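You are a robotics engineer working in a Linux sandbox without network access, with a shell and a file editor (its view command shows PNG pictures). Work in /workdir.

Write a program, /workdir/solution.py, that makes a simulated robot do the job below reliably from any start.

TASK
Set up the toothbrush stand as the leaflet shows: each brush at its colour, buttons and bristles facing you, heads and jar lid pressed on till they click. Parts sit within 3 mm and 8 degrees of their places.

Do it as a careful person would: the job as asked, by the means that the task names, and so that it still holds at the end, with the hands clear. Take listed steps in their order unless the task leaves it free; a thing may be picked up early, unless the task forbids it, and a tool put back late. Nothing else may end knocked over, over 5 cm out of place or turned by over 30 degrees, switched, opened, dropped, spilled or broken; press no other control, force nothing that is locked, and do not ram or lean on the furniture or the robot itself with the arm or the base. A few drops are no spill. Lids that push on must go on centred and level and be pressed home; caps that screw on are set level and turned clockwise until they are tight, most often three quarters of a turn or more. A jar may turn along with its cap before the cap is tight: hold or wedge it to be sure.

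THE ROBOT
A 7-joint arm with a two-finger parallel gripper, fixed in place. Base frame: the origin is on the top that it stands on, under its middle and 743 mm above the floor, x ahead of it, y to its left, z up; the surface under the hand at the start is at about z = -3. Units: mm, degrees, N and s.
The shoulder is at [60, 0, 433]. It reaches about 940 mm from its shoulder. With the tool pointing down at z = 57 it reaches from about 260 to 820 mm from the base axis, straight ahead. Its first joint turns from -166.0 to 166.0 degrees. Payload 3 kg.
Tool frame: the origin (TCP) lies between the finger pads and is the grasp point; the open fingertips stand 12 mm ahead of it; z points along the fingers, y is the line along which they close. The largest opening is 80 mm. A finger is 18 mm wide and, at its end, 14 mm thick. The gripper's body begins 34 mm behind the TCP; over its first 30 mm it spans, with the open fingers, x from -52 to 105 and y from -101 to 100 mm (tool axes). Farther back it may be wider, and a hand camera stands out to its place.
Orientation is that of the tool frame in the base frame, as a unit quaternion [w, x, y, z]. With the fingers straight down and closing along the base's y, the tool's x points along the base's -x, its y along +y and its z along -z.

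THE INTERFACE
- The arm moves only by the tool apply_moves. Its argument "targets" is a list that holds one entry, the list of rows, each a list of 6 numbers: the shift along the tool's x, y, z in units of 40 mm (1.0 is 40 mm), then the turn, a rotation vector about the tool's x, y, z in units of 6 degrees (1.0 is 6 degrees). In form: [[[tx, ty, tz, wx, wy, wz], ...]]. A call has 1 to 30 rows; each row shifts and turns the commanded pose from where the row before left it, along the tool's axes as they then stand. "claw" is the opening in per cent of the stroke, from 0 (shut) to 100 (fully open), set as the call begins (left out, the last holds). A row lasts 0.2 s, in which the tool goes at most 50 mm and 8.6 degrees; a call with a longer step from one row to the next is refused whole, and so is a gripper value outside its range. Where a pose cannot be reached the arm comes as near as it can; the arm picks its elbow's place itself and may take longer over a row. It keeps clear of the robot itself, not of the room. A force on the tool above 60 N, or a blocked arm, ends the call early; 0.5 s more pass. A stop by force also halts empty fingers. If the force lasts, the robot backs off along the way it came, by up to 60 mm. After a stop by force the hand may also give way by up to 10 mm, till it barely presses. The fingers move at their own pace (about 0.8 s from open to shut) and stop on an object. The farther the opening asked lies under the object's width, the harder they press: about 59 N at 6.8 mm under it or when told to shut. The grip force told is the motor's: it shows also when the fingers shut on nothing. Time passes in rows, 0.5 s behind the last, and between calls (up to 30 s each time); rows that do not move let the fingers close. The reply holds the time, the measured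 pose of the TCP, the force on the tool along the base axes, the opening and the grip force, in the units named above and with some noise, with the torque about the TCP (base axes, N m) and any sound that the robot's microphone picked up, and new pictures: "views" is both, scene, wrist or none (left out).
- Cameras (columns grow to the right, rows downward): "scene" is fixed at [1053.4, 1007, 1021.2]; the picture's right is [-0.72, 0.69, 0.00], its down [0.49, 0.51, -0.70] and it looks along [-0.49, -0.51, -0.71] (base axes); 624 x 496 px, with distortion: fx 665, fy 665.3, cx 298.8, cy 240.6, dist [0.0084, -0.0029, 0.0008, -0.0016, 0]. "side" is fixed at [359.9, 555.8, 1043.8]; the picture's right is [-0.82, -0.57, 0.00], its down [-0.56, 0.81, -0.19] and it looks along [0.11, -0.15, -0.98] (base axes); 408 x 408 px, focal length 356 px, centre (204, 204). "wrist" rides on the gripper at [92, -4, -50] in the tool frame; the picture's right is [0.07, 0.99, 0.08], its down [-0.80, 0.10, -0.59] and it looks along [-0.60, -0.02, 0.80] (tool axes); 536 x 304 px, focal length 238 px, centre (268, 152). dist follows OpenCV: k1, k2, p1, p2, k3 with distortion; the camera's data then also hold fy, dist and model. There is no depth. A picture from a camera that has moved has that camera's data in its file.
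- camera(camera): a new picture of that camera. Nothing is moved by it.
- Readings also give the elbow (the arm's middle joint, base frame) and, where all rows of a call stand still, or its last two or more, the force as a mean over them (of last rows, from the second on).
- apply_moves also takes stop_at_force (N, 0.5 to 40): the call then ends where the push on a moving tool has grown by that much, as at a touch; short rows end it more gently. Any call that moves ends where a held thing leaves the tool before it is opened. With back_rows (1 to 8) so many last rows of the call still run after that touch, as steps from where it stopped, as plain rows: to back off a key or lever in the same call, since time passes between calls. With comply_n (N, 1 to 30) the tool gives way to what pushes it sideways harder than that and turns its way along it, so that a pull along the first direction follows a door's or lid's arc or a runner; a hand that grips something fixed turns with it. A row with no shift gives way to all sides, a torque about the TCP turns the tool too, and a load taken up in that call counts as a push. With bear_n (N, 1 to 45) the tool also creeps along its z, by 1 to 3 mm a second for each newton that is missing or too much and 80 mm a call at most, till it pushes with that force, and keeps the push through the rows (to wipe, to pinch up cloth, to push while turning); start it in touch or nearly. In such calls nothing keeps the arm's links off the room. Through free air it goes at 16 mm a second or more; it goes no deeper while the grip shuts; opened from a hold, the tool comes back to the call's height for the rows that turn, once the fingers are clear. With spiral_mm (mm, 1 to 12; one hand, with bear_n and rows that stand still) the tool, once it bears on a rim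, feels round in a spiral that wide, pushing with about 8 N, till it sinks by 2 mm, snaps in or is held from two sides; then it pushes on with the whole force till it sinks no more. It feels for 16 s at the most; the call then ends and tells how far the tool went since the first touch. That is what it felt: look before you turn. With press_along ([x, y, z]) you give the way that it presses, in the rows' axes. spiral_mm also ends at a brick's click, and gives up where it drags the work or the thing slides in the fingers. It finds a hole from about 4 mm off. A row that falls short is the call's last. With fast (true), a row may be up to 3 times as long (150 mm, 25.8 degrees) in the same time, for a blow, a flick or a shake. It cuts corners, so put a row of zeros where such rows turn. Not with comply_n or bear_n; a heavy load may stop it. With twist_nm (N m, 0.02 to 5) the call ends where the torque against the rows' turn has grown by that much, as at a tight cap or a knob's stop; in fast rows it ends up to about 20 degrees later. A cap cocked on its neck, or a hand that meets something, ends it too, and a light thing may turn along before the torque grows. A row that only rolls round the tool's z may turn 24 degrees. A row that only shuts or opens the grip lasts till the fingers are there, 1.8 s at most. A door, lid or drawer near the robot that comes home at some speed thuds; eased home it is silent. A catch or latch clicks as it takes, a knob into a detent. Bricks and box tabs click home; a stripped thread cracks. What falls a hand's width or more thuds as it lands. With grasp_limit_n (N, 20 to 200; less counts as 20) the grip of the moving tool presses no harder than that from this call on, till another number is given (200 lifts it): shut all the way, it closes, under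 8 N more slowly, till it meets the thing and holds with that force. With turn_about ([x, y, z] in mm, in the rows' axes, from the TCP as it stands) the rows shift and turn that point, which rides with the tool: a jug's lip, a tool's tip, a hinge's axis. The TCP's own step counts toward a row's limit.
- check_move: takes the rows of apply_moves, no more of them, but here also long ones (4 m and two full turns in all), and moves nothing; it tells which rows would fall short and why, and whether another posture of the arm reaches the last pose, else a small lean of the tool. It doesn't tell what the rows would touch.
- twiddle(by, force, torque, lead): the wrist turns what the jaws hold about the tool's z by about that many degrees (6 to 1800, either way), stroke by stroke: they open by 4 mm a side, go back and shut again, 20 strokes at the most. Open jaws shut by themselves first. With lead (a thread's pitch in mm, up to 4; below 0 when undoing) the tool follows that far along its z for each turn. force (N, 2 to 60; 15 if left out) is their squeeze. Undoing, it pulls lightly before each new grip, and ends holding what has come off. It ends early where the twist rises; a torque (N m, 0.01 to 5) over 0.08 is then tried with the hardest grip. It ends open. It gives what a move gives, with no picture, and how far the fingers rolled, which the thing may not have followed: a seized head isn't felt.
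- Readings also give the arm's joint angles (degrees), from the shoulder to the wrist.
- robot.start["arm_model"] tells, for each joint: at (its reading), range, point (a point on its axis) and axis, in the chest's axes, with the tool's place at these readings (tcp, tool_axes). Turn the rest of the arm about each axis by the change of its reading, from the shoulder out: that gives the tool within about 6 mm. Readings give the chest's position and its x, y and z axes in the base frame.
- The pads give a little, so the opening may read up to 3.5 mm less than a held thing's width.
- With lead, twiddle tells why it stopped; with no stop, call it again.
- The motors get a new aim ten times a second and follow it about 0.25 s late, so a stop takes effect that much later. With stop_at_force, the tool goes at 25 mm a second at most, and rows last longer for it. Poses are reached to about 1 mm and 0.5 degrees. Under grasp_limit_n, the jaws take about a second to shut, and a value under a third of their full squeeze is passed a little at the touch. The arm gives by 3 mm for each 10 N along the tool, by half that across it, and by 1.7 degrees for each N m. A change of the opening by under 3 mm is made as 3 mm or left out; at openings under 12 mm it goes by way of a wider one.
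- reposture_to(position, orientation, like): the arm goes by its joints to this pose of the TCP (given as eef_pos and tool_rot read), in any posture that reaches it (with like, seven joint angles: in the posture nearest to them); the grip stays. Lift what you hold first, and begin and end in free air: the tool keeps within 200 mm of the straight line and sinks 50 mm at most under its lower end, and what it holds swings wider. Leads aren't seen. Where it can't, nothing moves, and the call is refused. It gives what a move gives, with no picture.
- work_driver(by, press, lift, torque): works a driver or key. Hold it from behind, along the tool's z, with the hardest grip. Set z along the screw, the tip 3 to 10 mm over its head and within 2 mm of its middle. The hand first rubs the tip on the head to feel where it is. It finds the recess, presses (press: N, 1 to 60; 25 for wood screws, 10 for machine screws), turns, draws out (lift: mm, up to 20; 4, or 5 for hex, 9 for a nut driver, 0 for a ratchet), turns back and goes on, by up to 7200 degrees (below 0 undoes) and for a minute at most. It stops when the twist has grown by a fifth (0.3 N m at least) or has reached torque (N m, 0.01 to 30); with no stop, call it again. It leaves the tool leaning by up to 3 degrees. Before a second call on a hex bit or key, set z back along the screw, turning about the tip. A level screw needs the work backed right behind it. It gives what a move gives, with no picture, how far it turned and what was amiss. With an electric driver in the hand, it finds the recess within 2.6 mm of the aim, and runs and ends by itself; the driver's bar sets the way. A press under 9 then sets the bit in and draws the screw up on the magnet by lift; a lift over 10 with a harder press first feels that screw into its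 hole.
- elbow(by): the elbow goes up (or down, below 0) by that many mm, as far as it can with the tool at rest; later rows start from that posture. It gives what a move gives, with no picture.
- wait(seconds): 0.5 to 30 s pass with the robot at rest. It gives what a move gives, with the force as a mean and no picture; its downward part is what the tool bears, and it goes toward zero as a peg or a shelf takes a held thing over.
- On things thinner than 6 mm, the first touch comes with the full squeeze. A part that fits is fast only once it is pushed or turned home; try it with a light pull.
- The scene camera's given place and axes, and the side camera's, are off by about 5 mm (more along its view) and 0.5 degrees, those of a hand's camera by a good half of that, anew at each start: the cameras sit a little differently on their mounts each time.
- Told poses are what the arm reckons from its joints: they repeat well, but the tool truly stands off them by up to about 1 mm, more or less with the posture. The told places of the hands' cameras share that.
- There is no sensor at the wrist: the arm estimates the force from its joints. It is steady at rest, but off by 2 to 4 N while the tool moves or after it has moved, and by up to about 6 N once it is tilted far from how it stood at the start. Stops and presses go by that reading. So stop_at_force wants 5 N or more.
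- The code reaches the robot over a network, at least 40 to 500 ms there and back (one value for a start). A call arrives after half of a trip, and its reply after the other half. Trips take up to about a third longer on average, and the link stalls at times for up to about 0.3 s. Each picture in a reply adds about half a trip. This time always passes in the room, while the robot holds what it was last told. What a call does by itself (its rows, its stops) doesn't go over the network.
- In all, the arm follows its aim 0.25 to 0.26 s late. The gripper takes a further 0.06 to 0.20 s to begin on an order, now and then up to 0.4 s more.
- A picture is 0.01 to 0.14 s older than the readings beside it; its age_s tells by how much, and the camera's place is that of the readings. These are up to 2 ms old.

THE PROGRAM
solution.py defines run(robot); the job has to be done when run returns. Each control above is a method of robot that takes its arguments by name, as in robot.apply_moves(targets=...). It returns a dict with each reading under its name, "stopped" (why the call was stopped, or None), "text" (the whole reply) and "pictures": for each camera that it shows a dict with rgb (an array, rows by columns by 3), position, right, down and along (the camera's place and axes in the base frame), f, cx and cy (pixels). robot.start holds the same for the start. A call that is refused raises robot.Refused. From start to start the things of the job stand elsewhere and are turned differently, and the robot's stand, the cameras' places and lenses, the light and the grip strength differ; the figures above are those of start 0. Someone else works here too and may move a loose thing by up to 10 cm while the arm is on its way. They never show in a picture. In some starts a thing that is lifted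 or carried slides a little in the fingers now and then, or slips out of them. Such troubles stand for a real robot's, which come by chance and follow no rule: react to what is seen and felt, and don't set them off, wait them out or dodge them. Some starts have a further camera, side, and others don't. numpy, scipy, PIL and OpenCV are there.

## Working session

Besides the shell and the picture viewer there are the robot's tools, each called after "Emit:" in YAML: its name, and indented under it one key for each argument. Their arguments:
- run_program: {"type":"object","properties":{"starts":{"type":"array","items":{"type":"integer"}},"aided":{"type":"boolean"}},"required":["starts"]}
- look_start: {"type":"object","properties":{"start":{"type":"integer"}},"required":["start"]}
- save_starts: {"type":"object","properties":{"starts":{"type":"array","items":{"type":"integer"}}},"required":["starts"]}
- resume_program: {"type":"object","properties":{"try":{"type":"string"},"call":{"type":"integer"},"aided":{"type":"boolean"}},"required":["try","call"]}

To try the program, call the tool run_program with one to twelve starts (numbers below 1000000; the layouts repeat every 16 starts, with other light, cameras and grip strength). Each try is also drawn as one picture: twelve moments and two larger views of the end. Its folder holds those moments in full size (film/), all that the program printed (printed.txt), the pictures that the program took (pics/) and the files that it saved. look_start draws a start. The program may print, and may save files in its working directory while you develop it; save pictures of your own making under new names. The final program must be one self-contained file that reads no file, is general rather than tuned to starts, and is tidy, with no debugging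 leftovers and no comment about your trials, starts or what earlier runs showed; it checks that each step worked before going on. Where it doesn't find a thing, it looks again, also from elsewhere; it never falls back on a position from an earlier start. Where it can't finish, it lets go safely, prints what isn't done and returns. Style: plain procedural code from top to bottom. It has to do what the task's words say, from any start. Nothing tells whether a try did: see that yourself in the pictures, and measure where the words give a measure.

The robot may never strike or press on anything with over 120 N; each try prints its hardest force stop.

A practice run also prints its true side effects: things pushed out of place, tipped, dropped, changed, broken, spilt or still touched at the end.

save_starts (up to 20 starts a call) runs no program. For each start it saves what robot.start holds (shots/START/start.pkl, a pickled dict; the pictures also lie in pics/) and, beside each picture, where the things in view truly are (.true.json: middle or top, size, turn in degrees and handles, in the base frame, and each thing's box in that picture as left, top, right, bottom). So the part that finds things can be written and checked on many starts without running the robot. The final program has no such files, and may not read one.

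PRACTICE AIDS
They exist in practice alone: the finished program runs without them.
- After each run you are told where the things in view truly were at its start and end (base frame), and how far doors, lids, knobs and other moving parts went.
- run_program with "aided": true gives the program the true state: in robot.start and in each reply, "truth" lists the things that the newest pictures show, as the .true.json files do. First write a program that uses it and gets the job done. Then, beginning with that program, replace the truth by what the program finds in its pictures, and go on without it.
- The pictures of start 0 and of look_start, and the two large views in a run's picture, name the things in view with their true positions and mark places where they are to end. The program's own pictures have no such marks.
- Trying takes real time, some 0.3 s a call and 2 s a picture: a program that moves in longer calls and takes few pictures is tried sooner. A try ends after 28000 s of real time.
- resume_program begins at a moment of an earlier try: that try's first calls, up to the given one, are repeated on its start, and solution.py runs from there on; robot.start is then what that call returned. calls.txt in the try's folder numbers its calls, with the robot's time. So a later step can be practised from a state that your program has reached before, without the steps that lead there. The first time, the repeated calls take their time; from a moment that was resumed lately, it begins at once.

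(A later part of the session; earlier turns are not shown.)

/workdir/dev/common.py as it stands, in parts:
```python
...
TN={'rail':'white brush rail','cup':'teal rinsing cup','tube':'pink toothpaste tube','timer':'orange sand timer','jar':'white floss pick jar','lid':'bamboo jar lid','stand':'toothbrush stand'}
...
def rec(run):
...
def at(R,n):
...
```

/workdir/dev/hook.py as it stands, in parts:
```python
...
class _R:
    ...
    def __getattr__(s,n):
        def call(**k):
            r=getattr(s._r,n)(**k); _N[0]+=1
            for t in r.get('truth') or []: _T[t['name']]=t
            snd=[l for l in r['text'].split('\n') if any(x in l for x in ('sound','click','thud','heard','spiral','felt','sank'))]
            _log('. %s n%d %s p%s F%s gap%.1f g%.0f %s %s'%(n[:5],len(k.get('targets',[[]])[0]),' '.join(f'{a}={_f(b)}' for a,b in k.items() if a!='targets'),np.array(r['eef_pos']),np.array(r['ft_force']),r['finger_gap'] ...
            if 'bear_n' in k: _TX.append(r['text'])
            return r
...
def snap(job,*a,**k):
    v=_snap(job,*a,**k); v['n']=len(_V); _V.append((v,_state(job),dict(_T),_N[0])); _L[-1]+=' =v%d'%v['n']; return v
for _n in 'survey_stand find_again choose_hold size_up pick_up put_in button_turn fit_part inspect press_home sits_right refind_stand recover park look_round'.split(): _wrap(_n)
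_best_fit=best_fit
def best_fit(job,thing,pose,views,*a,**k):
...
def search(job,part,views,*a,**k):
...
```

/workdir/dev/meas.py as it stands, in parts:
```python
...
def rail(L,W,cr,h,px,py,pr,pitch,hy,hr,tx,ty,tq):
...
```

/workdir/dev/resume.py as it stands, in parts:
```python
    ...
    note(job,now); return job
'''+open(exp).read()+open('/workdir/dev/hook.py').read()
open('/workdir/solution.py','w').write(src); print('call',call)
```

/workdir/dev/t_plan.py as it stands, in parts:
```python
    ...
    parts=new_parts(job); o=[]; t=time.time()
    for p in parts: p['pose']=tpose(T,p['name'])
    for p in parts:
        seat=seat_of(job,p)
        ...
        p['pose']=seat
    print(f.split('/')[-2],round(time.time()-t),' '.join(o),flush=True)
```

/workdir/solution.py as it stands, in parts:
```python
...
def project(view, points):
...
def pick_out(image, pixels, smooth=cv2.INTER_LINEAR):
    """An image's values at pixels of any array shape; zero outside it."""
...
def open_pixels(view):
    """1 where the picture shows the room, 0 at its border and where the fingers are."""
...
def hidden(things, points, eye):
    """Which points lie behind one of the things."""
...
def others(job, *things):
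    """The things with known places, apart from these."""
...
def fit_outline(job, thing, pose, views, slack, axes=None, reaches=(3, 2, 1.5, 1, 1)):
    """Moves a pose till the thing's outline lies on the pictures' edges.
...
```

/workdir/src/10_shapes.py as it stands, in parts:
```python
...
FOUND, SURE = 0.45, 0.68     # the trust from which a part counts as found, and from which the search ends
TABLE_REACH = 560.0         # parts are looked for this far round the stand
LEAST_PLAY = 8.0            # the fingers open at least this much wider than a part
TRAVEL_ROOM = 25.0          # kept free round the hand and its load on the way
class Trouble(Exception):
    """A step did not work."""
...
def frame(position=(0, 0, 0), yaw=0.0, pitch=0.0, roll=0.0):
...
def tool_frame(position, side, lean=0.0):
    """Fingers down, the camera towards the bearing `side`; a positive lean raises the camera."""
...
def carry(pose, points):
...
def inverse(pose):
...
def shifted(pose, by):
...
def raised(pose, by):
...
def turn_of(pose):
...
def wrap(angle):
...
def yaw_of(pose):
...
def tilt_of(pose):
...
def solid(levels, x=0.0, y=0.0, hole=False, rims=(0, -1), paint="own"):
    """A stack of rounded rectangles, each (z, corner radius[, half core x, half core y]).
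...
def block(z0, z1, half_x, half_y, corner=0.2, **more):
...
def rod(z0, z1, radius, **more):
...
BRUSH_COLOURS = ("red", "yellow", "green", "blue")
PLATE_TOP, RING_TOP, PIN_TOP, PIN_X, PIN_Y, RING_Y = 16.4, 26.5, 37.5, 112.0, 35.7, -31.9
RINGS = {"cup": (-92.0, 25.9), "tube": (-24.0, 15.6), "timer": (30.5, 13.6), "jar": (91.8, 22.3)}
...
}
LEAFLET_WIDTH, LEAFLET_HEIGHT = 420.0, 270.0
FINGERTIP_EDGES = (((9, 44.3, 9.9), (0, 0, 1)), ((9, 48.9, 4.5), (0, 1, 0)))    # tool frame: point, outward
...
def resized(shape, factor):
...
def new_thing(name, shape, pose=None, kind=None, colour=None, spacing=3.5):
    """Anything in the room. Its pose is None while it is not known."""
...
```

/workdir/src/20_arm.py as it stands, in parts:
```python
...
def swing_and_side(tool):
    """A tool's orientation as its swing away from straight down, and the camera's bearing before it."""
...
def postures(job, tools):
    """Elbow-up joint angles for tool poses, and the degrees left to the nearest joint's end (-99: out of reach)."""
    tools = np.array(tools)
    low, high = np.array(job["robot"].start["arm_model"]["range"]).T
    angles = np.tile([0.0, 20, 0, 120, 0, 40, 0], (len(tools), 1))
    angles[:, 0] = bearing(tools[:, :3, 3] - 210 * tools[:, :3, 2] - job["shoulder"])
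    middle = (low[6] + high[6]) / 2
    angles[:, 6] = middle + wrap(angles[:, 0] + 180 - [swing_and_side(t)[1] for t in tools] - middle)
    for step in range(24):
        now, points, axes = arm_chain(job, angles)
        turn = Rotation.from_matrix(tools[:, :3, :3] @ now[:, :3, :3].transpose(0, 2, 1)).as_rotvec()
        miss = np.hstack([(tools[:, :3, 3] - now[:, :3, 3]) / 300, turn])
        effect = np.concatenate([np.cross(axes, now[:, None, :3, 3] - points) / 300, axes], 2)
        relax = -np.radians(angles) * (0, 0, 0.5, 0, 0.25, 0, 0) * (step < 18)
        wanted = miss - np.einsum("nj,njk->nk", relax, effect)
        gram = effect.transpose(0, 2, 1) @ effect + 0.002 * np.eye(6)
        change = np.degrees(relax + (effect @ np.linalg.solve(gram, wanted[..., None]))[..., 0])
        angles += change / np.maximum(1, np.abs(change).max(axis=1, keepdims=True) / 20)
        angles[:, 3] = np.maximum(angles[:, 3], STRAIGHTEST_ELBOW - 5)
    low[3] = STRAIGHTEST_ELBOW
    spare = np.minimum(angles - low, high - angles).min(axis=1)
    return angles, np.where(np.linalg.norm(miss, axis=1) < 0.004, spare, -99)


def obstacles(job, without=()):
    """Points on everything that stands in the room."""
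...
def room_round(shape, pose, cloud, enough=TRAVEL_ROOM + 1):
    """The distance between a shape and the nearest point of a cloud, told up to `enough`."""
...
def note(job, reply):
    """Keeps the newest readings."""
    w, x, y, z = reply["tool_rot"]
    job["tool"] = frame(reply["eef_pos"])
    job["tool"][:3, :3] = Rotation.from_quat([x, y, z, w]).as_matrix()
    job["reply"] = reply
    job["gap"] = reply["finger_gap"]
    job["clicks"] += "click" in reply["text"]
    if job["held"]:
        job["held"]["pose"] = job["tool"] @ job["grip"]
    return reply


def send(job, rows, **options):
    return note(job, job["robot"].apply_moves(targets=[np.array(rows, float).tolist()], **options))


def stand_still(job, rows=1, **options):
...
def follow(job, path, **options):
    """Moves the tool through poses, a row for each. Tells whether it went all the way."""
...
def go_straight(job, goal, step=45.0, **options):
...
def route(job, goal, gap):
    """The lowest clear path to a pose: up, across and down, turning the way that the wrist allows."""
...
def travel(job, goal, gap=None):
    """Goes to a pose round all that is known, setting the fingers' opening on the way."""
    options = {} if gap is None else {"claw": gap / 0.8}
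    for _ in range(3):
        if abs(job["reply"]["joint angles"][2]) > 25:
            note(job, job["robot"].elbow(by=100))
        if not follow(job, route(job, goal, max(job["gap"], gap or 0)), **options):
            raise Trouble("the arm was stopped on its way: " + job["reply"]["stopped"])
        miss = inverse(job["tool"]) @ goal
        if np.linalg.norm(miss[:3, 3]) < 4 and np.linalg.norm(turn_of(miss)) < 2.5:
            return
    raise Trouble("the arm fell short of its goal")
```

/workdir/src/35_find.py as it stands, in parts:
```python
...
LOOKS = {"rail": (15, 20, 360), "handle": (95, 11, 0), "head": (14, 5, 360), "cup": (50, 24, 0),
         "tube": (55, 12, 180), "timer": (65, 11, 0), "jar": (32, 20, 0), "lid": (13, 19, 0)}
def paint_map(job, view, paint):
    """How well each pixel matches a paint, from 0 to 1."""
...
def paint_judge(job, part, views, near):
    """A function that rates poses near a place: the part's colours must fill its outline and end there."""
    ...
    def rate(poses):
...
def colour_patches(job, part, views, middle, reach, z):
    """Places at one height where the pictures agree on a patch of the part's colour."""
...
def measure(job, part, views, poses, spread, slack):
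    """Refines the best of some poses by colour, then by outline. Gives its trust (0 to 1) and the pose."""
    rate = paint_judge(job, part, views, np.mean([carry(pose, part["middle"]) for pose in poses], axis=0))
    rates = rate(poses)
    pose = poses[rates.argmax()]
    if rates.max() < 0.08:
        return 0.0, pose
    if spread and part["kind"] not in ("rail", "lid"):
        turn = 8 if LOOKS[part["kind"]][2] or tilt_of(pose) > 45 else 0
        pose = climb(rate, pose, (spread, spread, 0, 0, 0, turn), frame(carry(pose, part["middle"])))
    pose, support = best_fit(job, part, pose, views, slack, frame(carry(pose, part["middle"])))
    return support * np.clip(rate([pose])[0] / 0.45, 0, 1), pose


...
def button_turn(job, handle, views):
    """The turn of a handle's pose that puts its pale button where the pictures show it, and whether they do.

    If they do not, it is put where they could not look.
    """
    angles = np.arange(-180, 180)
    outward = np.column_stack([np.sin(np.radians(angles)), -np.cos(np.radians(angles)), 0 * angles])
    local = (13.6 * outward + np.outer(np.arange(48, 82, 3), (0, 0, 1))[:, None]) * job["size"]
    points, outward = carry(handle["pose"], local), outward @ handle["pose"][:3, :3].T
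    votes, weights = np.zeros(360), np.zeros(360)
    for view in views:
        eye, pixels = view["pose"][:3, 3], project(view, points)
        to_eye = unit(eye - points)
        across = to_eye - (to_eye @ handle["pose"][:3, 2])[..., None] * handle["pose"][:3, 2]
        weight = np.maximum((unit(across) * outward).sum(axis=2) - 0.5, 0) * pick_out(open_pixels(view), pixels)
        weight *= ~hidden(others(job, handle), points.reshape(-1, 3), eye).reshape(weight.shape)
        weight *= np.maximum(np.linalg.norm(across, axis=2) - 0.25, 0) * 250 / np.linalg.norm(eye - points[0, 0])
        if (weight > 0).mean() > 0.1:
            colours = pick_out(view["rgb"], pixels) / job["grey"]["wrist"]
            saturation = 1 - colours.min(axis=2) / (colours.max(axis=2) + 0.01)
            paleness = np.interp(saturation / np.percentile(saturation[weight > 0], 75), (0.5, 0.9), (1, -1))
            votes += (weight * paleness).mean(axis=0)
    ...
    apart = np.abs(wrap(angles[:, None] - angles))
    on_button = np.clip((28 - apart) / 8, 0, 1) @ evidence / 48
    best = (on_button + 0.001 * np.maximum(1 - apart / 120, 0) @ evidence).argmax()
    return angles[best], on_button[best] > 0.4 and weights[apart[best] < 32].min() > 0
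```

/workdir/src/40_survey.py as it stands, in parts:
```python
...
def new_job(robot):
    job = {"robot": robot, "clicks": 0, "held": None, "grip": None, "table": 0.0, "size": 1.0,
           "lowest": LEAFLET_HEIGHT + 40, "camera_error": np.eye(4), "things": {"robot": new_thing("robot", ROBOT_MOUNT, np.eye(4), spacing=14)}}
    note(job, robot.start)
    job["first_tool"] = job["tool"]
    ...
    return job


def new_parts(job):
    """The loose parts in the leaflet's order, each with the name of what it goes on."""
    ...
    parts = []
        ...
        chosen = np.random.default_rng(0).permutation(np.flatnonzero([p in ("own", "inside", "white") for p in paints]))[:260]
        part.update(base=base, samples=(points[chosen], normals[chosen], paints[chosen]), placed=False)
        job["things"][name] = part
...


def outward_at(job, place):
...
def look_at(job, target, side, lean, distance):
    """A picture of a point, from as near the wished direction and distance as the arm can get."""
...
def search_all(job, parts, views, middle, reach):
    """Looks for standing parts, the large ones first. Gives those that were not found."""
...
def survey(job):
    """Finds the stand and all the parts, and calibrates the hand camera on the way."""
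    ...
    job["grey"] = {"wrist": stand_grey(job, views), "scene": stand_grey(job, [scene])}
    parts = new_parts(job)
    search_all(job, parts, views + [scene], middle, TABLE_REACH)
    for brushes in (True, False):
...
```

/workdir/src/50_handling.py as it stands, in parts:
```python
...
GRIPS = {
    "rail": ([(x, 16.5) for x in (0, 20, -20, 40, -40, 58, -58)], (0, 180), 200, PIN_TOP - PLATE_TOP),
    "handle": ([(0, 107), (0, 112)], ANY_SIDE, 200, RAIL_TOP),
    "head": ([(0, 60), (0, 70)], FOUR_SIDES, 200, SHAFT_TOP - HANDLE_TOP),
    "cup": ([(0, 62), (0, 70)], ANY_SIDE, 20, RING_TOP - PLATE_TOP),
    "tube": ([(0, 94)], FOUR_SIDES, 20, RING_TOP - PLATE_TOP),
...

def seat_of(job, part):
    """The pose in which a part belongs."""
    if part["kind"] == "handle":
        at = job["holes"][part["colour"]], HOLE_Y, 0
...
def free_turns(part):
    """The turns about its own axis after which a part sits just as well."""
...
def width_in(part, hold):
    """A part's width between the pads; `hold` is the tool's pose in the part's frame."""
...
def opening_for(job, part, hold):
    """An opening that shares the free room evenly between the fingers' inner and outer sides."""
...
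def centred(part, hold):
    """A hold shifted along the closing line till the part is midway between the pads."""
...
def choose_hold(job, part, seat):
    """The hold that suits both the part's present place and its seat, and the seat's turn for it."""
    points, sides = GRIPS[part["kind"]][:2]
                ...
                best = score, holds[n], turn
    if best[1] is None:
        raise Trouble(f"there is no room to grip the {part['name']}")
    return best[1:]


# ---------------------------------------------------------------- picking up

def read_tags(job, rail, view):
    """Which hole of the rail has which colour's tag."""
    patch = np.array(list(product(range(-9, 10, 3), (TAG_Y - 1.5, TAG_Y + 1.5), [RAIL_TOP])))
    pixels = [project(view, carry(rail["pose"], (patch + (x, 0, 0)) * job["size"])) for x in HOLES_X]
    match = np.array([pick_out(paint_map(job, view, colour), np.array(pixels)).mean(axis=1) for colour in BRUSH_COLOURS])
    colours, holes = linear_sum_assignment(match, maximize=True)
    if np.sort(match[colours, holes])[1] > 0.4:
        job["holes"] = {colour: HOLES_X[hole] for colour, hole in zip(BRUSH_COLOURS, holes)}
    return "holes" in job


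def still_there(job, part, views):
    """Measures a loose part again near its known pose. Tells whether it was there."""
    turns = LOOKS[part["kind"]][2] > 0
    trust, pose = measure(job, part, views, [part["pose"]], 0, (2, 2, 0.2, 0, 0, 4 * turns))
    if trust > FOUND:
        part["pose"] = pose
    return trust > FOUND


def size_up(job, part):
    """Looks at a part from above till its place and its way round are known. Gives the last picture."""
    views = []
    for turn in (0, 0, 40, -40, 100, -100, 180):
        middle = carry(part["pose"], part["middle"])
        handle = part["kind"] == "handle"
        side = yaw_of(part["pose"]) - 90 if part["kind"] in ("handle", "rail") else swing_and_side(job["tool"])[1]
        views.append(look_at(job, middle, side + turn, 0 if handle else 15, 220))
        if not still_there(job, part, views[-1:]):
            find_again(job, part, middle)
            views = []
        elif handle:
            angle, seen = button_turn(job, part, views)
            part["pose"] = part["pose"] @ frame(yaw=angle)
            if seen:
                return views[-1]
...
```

```bash
cd /workdir && python - <<'E'
s=open('src/10_shapes.py').read()
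a=s.index('PLATE_TOP, RING_TOP, PIN_TOP'); b=s.index('LEAFLET_WIDTH, LEAFLET_HEIGHT =')
s=s[:a]+'''PLATE_TOP, RING_TOP, PIN_TOP, PIN_X, PIN_Y, RING_Y = 16.3, 26.7, 38.0, 112.0, 35.7, -31.7
RINGS = {"cup": (-91.9, 26.0), "tube": (-24.0, 15.5), "timer": (30.8, 13.5), "jar": (91.8, 22.2)}
RAIL_TOP, HOLES_X, HOLE_Y, TAG_Y = 15.1, (-87.0, -29.0, 29.0, 87.0), 2.9, -17.9
HANDLE_TOP, SHAFT_TOP, JAR_TOP, LID_PLUG, BOARD_TOP = 120.6, 137.4, 40.1, 5.4, 9.8
SHAPES = {
    "stand": [block(0, PLATE_TOP, 134.6, 69.8, 15.7)]
    + [ring for x, radius in RINGS.values() for ring in (
        rod(PLATE_TOP, RING_TOP, radius + 2.4, x=x, y=RING_Y),
        rod(PLATE_TOP, RING_TOP, radius, x=x, y=RING_Y, hole=True))]
    + [rod(PLATE_TOP, PIN_TOP, 3.8, x=x, y=PIN_Y, paint=None) for x in (-PIN_X, PIN_X)],
    "rail": [block(0, RAIL_TOP, 122.5, 24.1, 8.1)]
    + [rod(0, RAIL_TOP, 4.4, x=x, hole=True, rims=(-1,), paint=None) for x in (-PIN_X, PIN_X)]
    + [rod(0, RAIL_TOP, 13.75, x=x, y=HOLE_Y, hole=True, rims=(-1,), paint=None) for x in HOLES_X]
    + [block(RAIL_TOP - 1, RAIL_TOP + 0.2, 13.5, 4.3, x=x, y=TAG_Y, rims=(-1,), paint=None) for x in HOLES_X],
    "handle": [solid([(0, 13.0), (40, 12.9), (80, 12.9), (95, 12.7), (110, 11.5), (HANDLE_TOP, 8.7)]),
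               rod(HANDLE_TOP, SHAFT_TOP, 2.1, rims=(-1,), paint=None)],
    "head": [solid([(0, 6.2), (12, 6.3), (25, 5.7), (40, 3.5), (52, 2.8)], rims=(0,)),
             block(51, 72.8, 5.0, 2.25, 1.5, rims=(-1,)),
             block(54, 71.2, 4.15, 4.2, 1.0, y=-6.45, paint="white")],
    "cup": [solid([(0, 24.4), (72.1, 27.85)]),
            solid([(4, 21.4), (72.1, 24.9)], hole=True, rims=(-1,), paint="inside")],
    "tube": [rod(0, 18.7, 14.5, paint=None),
             solid([(18.7, 14.4, 0), (60, 9.3, 7.8), (101, 1.35, 19.8)], rims=(-1,)),
             block(101, 107.5, 21.3, 1.1, rims=(-1,), paint="white")],
    "timer": [rod(0, 10.2, 12.45), rod(10.2, 59.3, 11.85, rims=(), paint=None), rod(59.3, 68.8, 12.45)],
    "jar": [rod(0, JAR_TOP, 21.2), rod(4, JAR_TOP, 17.6, hole=True, rims=(-1,), paint=None)],
    "lid": [rod(0, LID_PLUG, 17.5, rims=(), paint=None),
            solid([(LID_PLUG, 21.15), (13.5, 21.15), (15.1, 19.8)], rims=(0, 1, 2))],
}
BUTTON = [block(43.5, 87, 4.5, 0.6, y=-12.9)]
'''+s[b:]
open('src/10_shapes.py','w').write(s)

s=open('src/20_arm.py').read()
s=s.replace('''    spare = np.minimum(angles - low, high - angles).min(axis=1)
    return angles, np.where(np.linalg.norm(miss, axis=1) < 0.004, spare, -99)''','''    spare = np.minimum(angles - low, high - angles)
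    spare[:, 6] = 9 + spare[:, 6] / 5    # at the last joint's end the arm helps out with its elbow
    return angles, np.where(np.linalg.norm(miss, axis=1) < 0.004, spare.min(axis=1), -99)''')
s=s.replace('''    job["clicks"] += "click" in reply["text"]
''','''    job["clicks"] += any(sound in reply["text"].partition("heard")[2] for sound in ("click", "snap"))
''')
s=s.replace('''    return note(job, job["robot"].apply_moves(targets=[np.array(rows, float).tolist()], **options))
''','''    reply = note(job, job["robot"].apply_moves(targets=[np.array(rows, float).tolist()], **options))
    if job["held"] and (job["gap"] < 2 or reply["grip_force"] < 0.6):
        part, job["held"] = job["held"], None
        part["pose"], part["last_place"] = None, np.r_[job["tool"][:2, 3], job["table"] + 20]
        raise Trouble(f"the {part['name']} slipped out of the fingers")
    return reply
''')
s=s.replace('''        if not follow(job, route(job, goal, max(job["gap"], gap or 0)), **options):
            raise Trouble("the arm was stopped on its way: " + job["reply"]["stopped"])
''','''        follow(job, route(job, goal, max(job["gap"], gap or 0)), **options)
        if "force" in (job["reply"]["stopped"] or ""):
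            raise Trouble("the arm met something on its way")
''')
open('src/20_arm.py','w').write(s)

s=open('src/35_find.py').read()
s=s.replace('''np.clip((28 - apart) / 8, 0, 1) @ evidence / 48''','''np.clip((24 - apart) / 8, 0, 1) @ evidence / 40''')
s=s.replace('''    return angles[best], on_button[best] > 0.4 and weights[apart[best] < 32].min() > 0
''','''    button = new_thing("button", resized(BUTTON, job["size"]))
    outlined = max(fit_outline(job, button, handle["pose"] @ frame(yaw=angles[best]), [view], (0.3, 0.3, 0.5),
                               reaches=(2, 1.5))[1] for view in views)
    return angles[best], on_button[best] > 0.4 and outlined > 0.55 and weights[apart[best] < 27].min() > 0
''')
s=s.replace('''np.clip(rate([pose])[0] / 0.45, 0, 1), pose''','''np.clip(rate([pose])[0] / (0.25 if part["colour"] == "white" else 0.4), 0, 1), pose''')
open('src/35_find.py','w').write(s)

s=open('src/40_survey.py').read()
s=s.replace("placed=False)","placed=False, tries=0,\n                    last_place=None)")
a=s.index('''    parts = new_parts(job)
    for part in search_all''')
s=s[:a]+'''    job["parts"] = new_parts(job)
    for part in search_all(job, job["parts"], views, middle, TABLE_REACH):
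        part["pose"], part["last_place"] = None, middle if part["pose"] is None else part["pose"][:3, 3]
    for part in job["parts"]:
        if part["kind"] == "handle" and part["pose"] is not None:
            part["pose"] = part["pose"] @ frame(yaw=button_turn(job, part, views)[0])


def search_round(job, part, place):
    """Looks at a place from three sides for a part in any pose. Tells whether it was found."""
    views = [look_at(job, place, outward_at(job, place) + side, 15, 310) for side in (300, 200, 100)]
    trust, pose = search(job, part, views, place, 250)
    if trust < SURE:
        trust, pose = max((trust, pose), search(job, part, views, place, 250, True), key=lambda found: found[0])
    if trust > FOUND:
        part["pose"] = pose
        if part["kind"] == "handle":
            part["pose"] = pose @ frame(yaw=button_turn(job, part, views)[0])
    return trust > FOUND


def find_again(job, part):
    """Looks for a lost part: first round its last place, then wherever its colour shows on the table."""
    if search_round(job, part, part["last_place"]):
        return
    stand = job["things"]["stand"]["pose"]
    views = []
    for x, side in product((-330, 0, 330), (100, 280)):
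        place = carry(stand, (x, 0, 0))
        views.append(look_at(job, place, outward_at(job, place) + side, 25, 480))
    views.append(snap(job, "scene"))
    for place in colour_patches(job, part, views, stand[:3, 3], TABLE_REACH, job["table"] + 20):
        if np.linalg.norm(place - job["shoulder"]) < 980 and search_round(job, part, place):
            return
    raise Trouble(f"the {part['name']} was not found")
'''
s=s.replace('''"table": 0.0, "size": 1.0,
           "lowest": LEAFLET_HEIGHT + 40, "camera_error": np.eye(4), "things"''','''"table": 0.0, "size": 1.0,
           "lowest": LEAFLET_HEIGHT + 40, "camera_error": np.eye(4), "parts": [], "holes": {},
           "things"''')
open('src/40_survey.py','w').write(s)

s=open('src/50_handling.py').read()
a=s.index('''    if best[1] is None:
        raise Trouble(f"there is no room''')
s=s[:a]+'''    return best


# ---------------------------------------------------------------- picking up

def read_tags(job, rail, view):
    """Notes which hole of the rail has which colour's tag. Tells whether they could be read."""
    patch = np.array(list(product(range(-9, 10, 3), (TAG_Y - 1.5, TAG_Y + 1.5), [RAIL_TOP])))
    pixels = np.array([project(view, carry(rail["pose"], (patch + (x, 0, 0)) * job["size"])) for x in HOLES_X])
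    match = np.array([pick_out(paint_map(job, view, colour), pixels).mean(axis=1) for colour in BRUSH_COLOURS])
    colours, holes = linear_sum_assignment(match, maximize=True)
    job["holes"] = {colour: HOLES_X[hole] for colour, hole in zip(BRUSH_COLOURS, holes)}
    return np.sort(match[colours, holes])[1] > 0.4


def still_there(job, part, views):
    """Measures a part again near its known pose. If it is not there, it counts as lost."""
    turns = LOOKS[part["kind"]][2] > 0 or tilt_of(part["pose"]) > 10
    trust, pose = measure(job, part, views, [part["pose"]], 0, (2, 2, 0.2, 0, 0, 4 * turns))
    part["last_place"] = carry(part["pose"], part["middle"])
    part["pose"] = pose if trust > FOUND else None
    return trust > FOUND


def in_plain_sight(job, part, view):
    points = carry(part["pose"], part["samples"][0][:60])
    shown = pick_out(open_pixels(view), project(view, points)) > 0
    return np.mean(shown & ~hidden(others(job, part), points, view["pose"][:3, 3])) > 0.7


def size_up(job, part):
    """Looks at a part and its neighbours till its place and its way round are known. Gives the last picture."""
    views = []
    for turn in (0, 0, 40, -40, 100, -100, 180):
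        middle, handle = carry(part["pose"], part["middle"]), part["kind"] == "handle"
        side = yaw_of(part["pose"]) - 90 if part["kind"] in ("handle", "rail") else swing_and_side(job["tool"])[1]
        views.append(look_at(job, middle, side + turn, 0 if handle else 15, 230))
        near = [other for other in job["parts"] if other is not part and not other["placed"]
                and np.linalg.norm(other["pose"][:3, 3] - middle) < 200 and in_plain_sight(job, other, views[-1])]
        gone = [other for other in near if paint_judge(job, other, views[-1:], carry(other["pose"], other["middle"]))(
            [other["pose"]])[0] < 0.15]
        if not all([still_there(job, other, views[-1:]) for other in [part] + gone]):
            raise Trouble(f"things have moved at the {part['name']}")
        if handle:
            angle, seen = button_turn(job, part, views)
            part["pose"] = part["pose"] @ frame(yaw=angle)
            if seen or turn == 180:
                return views[-1]
        elif part["kind"] != "rail" or read_tags(job, part, views[-1]):
            return views[-1]
    raise Trouble("the rail's colour tags could not be read")


def top_of(part):
    return carry(part["pose"], part["cloud"])[:, 2].max()


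def shut_on(job, part, width):
    """Closes the fingers on a part; on the soft tube, step by step till they just hold it."""
    limit = GRIPS[part["kind"]][2]
    if part["kind"] == "tube":
        for opening in np.arange(job["gap"] - 3.2, max(width - 12, 2), -3.2):
            if stand_still(job, 3, claw=opening / 0.8, grasp_limit_n=limit)["grip_force"] > 2.2:
                break
    else:
        stand_still(job, 4, claw=0, grasp_limit_n=limit)
    return job["reply"]["grip_force"] > 2 and max(width - 11, 3) < job["gap"] < width + 4


def pick_up(job, part):
    """Grips a part and lifts it clear. Gives the turn of its seat that the hold was chosen for."""
    views = [size_up(job, part)]
    ease, hold, turn = choose_hold(job, part, seat_of(job, part))
    if not ease:
        raise Trouble(f"there is no room to grip the {part['name']}")

    def tool_over(height):
        return raised(part["pose"] @ hold, top_of(part) + height - (part["pose"] @ hold)[2, 3])

    travel(job, tool_over(30), opening_for(job, part, hold))
    views.append(snap(job))
    if not (still_there(job, part, views[1:]) and still_there(job, part, views)):
        raise Trouble(f"the {part['name']} has moved")
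    go_straight(job, tool_over(17))
    if not go_straight(job, part["pose"] @ hold, 4, stop_at_force=7):
        raise Trouble(f"the fingers met something at the {part['name']}")
    if not shut_on(job, part, width_in(part, hold)):
        raise Trouble(f"the fingers missed the {part['name']}")
    part["taken_from"] = part["pose"]
    job["held"], job["grip"] = part, inverse(centred(part, inverse(part["pose"]) @ job["tool"]))
    go_straight(job, raised(job["tool"], 35), 10)
    return turn


# ---------------------------------------------------------------- putting in place

def set_grip(job, pose):
    job["held"]["pose"], job["grip"] = pose, inverse(job["tool"]) @ pose


def measure_grip(job, view):
    """Measures how the part sits in the fingers, and whether it has slid down in them."""
    part = job["held"]
    axes = tool_frame(job["tool"][:3, 3], swing_and_side(job["tool"])[1])
    turn = 2 * (LOOKS[part["kind"]][2] > 0)
    slid = best_fit(job, part, part["pose"], [view], (0, 0.5, 6, 0.5, 0, turn), axes)[0]
    start = slid if abs(slid[2, 3] - part["pose"][2, 3]) > 2 else part["pose"]
    set_grip(job, best_fit(job, part, start, [view], (1, 0.5, 0.1, 0.5, 0.5, turn), axes)[0])


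def measure_base(job, base, view):
    """Measures a thing that a part goes on. What is fitted on the stand moves with the stand."""
    turn = 0.5 * (base["kind"] in ("stand", "rail"))
    pose, support = best_fit(job, base, base["pose"], [view], (2, 2, 0.15, 0, 0, turn))
    if support > FOUND:
        for part in job["parts"]:
            if part["placed"] and base["kind"] == "stand":
                part["pose"] = pose @ inverse(base["pose"]) @ part["pose"]
        base["pose"] = pose
    return support > FOUND


def settle(job, goal):
    """Goes gently to a pose and makes up what the joints' friction leaves. Tells whether nothing was touched."""
    for _ in range(3):
        if not go_straight(job, goal, 3, stop_at_force=6):
            return False
        if np.hypot(*(goal - job["tool"])[:2, 3]) < 0.4 and np.linalg.norm(turn_of(inverse(goal) @ job["tool"])) < 0.3:
            break
    return True


def press(job, force):
    stand_still(job, 6, bear_n=force, press_along=(-job["tool"][2, :3]).tolist())


def sits_right(job, part, views, pose):
    """Measures a part near a pose. Tells whether it is within the limits of its seat."""
    turns = LOOKS[part["kind"]][2] > 0
    trust, pose = measure(job, part, views, [pose], 0, (2, 2, 0.2, 0.3, 0.3, 3 * turns))
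    miss = inverse(seat_of(job, part)) @ pose
    turned = min(abs(wrap(yaw_of(miss) - turn)) for turn in free_turns(part))
    if trust > FOUND:
        part["pose"] = pose
    return trust > FOUND and np.hypot(*miss[:2, 3]) < 3 and abs(miss[2, 3]) < 3 and max(turned, tilt_of(miss)) < 5.5


def put_in(job, part, turn):
    """Carries the held part to its seat, lowers it in by feel and presses it home where it has to click."""
    depth, clicks = GRIPS[part["kind"]][3] * job["size"], job["clicks"]

    def tool_at(height, aside=(0, 0)):
        return shifted(seat_of(job, part) @ frame(yaw=turn), (*aside, height)) @ inverse(job["grip"])

    def height():
        return part["pose"][2, 3] - seat_of(job, part)[2, 3]

    travel(job, tool_at(depth + 18))
    for number, aside in enumerate(FEELING_STEPS):
        if number < 2:
            view = snap(job)
            measure_grip(job, view)
            if not measure_base(job, job["things"][part["base"]], view):
                raise Trouble(f"the {part['base']} has moved")
        if settle(job, tool_at(depth + 3, aside)):
            go_straight(job, tool_at(-1 if part["kind"] == "tube" else -3, aside), 1.5, stop_at_force=6)
        if height() > depth + 1.5:
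            set_grip(job, raised(part["pose"], depth - height()))
        elif height() < depth - 1.5 and part["kind"] in ("head", "lid"):
            for force in (14, 22, 30, 38, 45):
                if job["clicks"] == clicks:
                    press(job, force)
            press(job, 3)
            if job["clicks"] > clicks:
                return
        elif height() < depth - 1.5:
            if height() > 2 and part["kind"] != "tube":
                press(job, 12)
            if sits_right(job, part, [snap(job)], seat_of(job, part) @ frame(yaw=turn)):
                return
        go_straight(job, tool_at(depth + (4 if number else 10), aside), 5)
    raise Trouble(f"the {part['name']} did not go in")


def let_go(job):
    """Opens the fingers and draws them up over the part."""
    part, job["held"] = job["held"], None
    stand_still(job, 3, claw=max(opening_for(job, part, inverse(job["grip"])), min(job["gap"] + 7, 80)) / 0.8)
    go_straight(job, raised(job["tool"], top_of(part) + 30 - job["tool"][2, 3]), 12)
'''
s=s.replace('''    """The hold that suits both the part's present place and its seat, and the seat's turn for it."""''','''    """The hold that suits both the part's present place and its seat: its ease, the hold, and the seat's turn."""''')
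s=s.replace('''

def seat_of''','''# The offsets at which a part is tried, one after the other, when it lands on the rim of its seat.
FEELING_STEPS = [(0, 0), (0, 0)] + [carry(frame(yaw=angle), (radius, 0, 0))[:2]
                                    for radius, step in ((1.3, 60), (2.6, 36)) for angle in range(0, 360, step)]


def seat_of''')
open('src/50_handling.py','w').write(s)
s=open('dev/hook.py').read()
s=s.replace("'click',","'click','snap',").replace("look_round","search_round back_off").replace("if 'bear_n' in k:","if r['stopped'] and 'as much as' not in r['stopped']:")
open('dev/hook.py','w').write(s)
s=open('dev/t_plan.py').read()
a=s.index('    for p in parts:\n        seat'); b=s.index("    print(f.split")
s=s[:a]+'''    job['parts']=parts; L=T[[n for n in T if 'leaflet' in n][0]] if any('leaflet' in n for n in T) else None
    if L: job['things']['leaflet']=new_thing('leaflet',[block(0,310,215,2)],frame((*L['centre'][:2],job['table']),L['yaw'])@frame((0,-97,0),0,0,-30),spacing=10)
    while any(not p['placed'] for p in parts):
        p=next_part(job); seat=seat_of(job,p); e,hold,turn=choose_hold(job,p,seat)
        if e:
            seat=seat@frame(yaw=turn); c=obstacles(job,[p])
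            if e<.45: o.append('%s %.2f l%d %d,%d;'%(p['name'][0]+p['kind']+('%d'%round(yaw_of(hold)) if p['kind'] in('head','tube') else '%d'%hold[0,3] if p['kind']=='rail' else ''),e,np.degrees(np.arcsin(hold[2,0])).round(),*[room_round(job['hand']['shape'],q@hold,c) for q in (p['pose'],seat)]))
        else: o.append(p['name']+':NONE')
        p['pose']=seat; p['placed']=True
'''+s[b:]
open('dev/t_plan.py','w').write(s)
E
cat > src/60_main.py <<'E'


# ---------------------------------------------------------------- the job

LEAFLET_STEPS = (("rail",), ("handle",), ("head",), ("cup", "tube"), ("timer", "jar"), ("lid",))


def left_of_step(job):
    """The parts still to be fitted in the first step that is not done."""
    for kinds in LEAFLET_STEPS:
        left = [part for part in job["parts"] if part["kind"] in kinds and not part["placed"]]
        if left:
            return left
    return []


def next_part(job):
    """The part of this step that is easiest to fit now and does not bar the way for a last one."""
    left = left_of_step(job)

    def merit(part):
        ease, pose = choose_hold(job, part, seat_of(job, part))[0], part["pose"]
        part["pose"] = seat_of(job, part)
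        after = [choose_hold(job, other, seat_of(job, other))[0] for other in left if other is not part and len(left) == 2]
        part["pose"] = pose
        return (ease + 1e-4) * (min(after, default=1) + 0.01) * 0.5 ** part["tries"]

    return max(left, key=merit) if len(left) > 1 else left[0]


def inspect(job, parts):
    """Checks fitted parts from the front. One that is not right counts as not fitted."""
    stand = job["things"]["stand"]
    doubtful = list(parts)
    for turn in (0, 35, -35):
        middle = np.mean([carry(part["pose"], part["middle"]) for part in doubtful], axis=0)
        view = look_at(job, middle, yaw_of(stand["pose"]) - 90 + turn, 0, 260)
        measure_base(job, stand, view)
        for part in doubtful:
            part["placed"] = sits_right(job, part, [view], part["pose"])
            if part["kind"] == "handle":
                angle, seen = button_turn(job, part, [view])
                part["pose"] = part["pose"] @ frame(yaw=angle * seen)
                part["placed"] = seen and sits_right(job, part, [view], part["pose"])
        doubtful = [part for part in doubtful if not part["placed"]]
        if not doubtful:
            return


def back_off(job):
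    """After a trouble: puts a held part back where it was taken, and lifts the open hand."""
    part = job["held"]
    if part:
        travel(job, raised(part["taken_from"], 25) @ inverse(job["grip"]))
        go_straight(job, raised(part["taken_from"], -1) @ inverse(job["grip"]), 2, stop_at_force=6)
        let_go(job)
    elif job["gap"] < 79:
        stand_still(job, 3, claw=min(job["gap"] + 12 * (job["reply"]["grip_force"] > 1), 80) / 0.8)
        go_straight(job, raised(job["tool"], 50), 12)


def fit_next(job):
    """Fits one part, and checks the whole step after its last part."""
    for part in job["parts"]:
        if part["pose"] is None:
            find_again(job, part)
    part, last = next_part(job), len(left_of_step(job)) == 1
    part["tries"] += 1
    turn = pick_up(job, part)
    put_in(job, part, turn)
    let_go(job)
    part["placed"] = True
    if part["kind"] in ("head", "lid"):
        part["pose"] = seat_of(job, part)
    elif last:
        kinds = next(kinds for kinds in LEAFLET_STEPS if part["kind"] in kinds)
        inspect(job, [other for other in job["parts"] if other["kind"] in kinds])


def run(robot):
    job = new_job(robot)
    troubles = 0
    try:
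        survey(job)
        while left_of_step(job) and troubles < MOST_TROUBLES:
            try:
                fit_next(job)
            except Trouble as trouble:
                print("Trying again:", trouble)
                troubles += 1
                back_off(job)
    except (Trouble, robot.Refused) as trouble:
        print("Stopped:", trouble)
    go_straight(job, raised(job["tool"], max(0, 330 - job["tool"][2, 3])))
    left = [part["name"] for part in job["parts"] if not part["placed"]]
    print("Not done: " + ", ".join(left) if left else "The stand is set up.")
E
sed -i 's/^LEAST_PLAY = 8.0 /MOST_TROUBLES = 8           # so many setbacks are put right before giving up\nLEAST_PLAY = 8.0 /' src/10_shapes.py
(python dev/t_plan.py 0 > /tmp/a.txt 2>&1 & python dev/t_plan.py 1 > /tmp/b.txt 2>&1; wait; cat /tmp/a.txt /tmp/b.txt); ./mk.sh dev/hook.py; python -m pyflakes solution.py 2>&1 | head -5
python - <<'E'
exec(open('/workdir/dev/common.py').read())
for run,L in (('009_start0',((18,'red'),(22,'yellow'),(26,'green'),(31,'blue'))),('009_start4',((18,'red'),(22,'yellow'),(26,'green'),(30,'blue')))):
  R=rec(run)
  for n,c in L:
    v,job,T=at(R,n); h=job['things'][c+' handle']; still_there(job,h,[v]); a,s=button_turn(job,h,[v])
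    print(s,round(wrap(yaw_of(h['pose'])+a-T[TN[h['name']]]['yaw'])),'%.2f'%fit_outline(job,new_thing("button", resized(BUTTON, job["size"])),h['pose']@frame(yaw=a),[v],(.3,.3,.5),reaches=(2,1.5))[1],end='; ')
E
```

```text
0 29 rail:NONE red handle:NONE yellow handle:NONE green handle:NONE blue handle:NONE red head:NONE yellow head:NONE green head:NONE blue head:NONE cup:NONE tube:NONE timer:NONE jar:NONE lid:NONE
2 28 rail:NONE red handle:NONE yellow handle:NONE green handle:NONE blue handle:NONE red head:NONE yellow head:NONE green head:NONE blue head:NONE cup:NONE tube:NONE timer:NONE jar:NONE lid:NONE
4 26 rail:NONE red handle:NONE yellow handle:NONE green handle:NONE blue handle:NONE red head:NONE yellow head:NONE green head:NONE blue head:NONE cup:NONE tube:NONE timer:NONE jar:NONE lid:NONE
6 27 rail:NONE red handle:NONE yellow handle:NONE green handle:NONE blue handle:NONE red head:NONE yellow head:NONE green head:NONE blue head:NONE cup:NONE tube:NONE timer:NONE jar:NONE lid:NONE
8 28 rail:NONE red handle:NONE yellow handle:NONE green handle:NONE blue handle:NONE red head:NONE yellow head:NONE green head:NONE blue head:NONE cup:NONE tube:NONE timer:NONE jar:NONE lid:NONE
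11 26 rail:NONE red handle:NONE yellow handle:NONE green handle:NONE blue handle:NONE red head:NONE yellow head:NONE green head:NONE blue head:NONE cup:NONE tube:NONE timer:NONE jar:NONE lid:NONE
13 27 rail:NONE red handle:NONE yellow handle:NONE green handle:NONE blue handle:NONE red head:NONE yellow head:NONE green head:NONE blue head:NONE cup:NONE tube:NONE timer:NONE jar:NONE lid:NONE
15 26 rail:NONE red handle:NONE yellow handle:NONE green handle:NONE blue handle:NONE red head:NONE yellow head:NONE green head:NONE blue head:NONE cup:NONE tube:NONE timer:NONE jar:NONE lid:NONE
1 29 rail:NONE red handle:NONE yellow handle:NONE green handle:NONE blue handle:NONE red head:NONE yellow head:NONE green head:NONE blue head:NONE cup:NONE tube:NONE timer:NONE jar:NONE lid:NONE
3 28 rail:NONE red handle:NONE yellow handle:NONE green handle:NONE blue handle:NONE red head:NONE yellow head:NONE green head:NONE blue head:NONE cup:NONE tube:NONE timer:NONE jar:NONE lid:NONE
5 26 rail:NONE red handle:NONE yellow handle:NONE green handle:NONE blue handle:NONE red head:NONE yellow head:NONE green head:NONE blue head:NONE cup:NONE tube:NONE timer:NONE jar:NONE lid:NONE
7 27 rail:NONE red handle:NONE yellow handle:NONE green handle:NONE blue handle:NONE red head:NONE yellow head:NONE green head:NONE blue head:NONE cup:NONE tube:NONE timer:NONE jar:NONE lid:NONE
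9 29 rail:NONE red handle:NONE yellow handle:NONE green handle:NONE blue handle:NONE red head:NONE yellow head:NONE green head:NONE blue head:NONE cup:NONE tube:NONE timer:NONE jar:NONE lid:NONE
12 26 rail:NONE red handle:NONE yellow handle:NONE green handle:NONE blue handle:NONE red head:NONE yellow head:NONE green head:NONE blue head:NONE cup:NONE tube:NONE timer:NONE jar:NONE lid:NONE
14 27 rail:NONE red handle:NONE yellow handle:NONE green handle:NONE blue handle:NONE red head:NONE yellow head:NONE green head:NONE blue head:NONE cup:NONE tube:NONE timer:NONE jar:NONE lid:NONE
1534 solution.py
python3.13: No module named pyflakes
True -1 1.00; True -1 0.95; True -1 0.99; False -49 0.00; True 0 0.94; True 1 0.88; True 2 0.97; True -1 0.94; 
```

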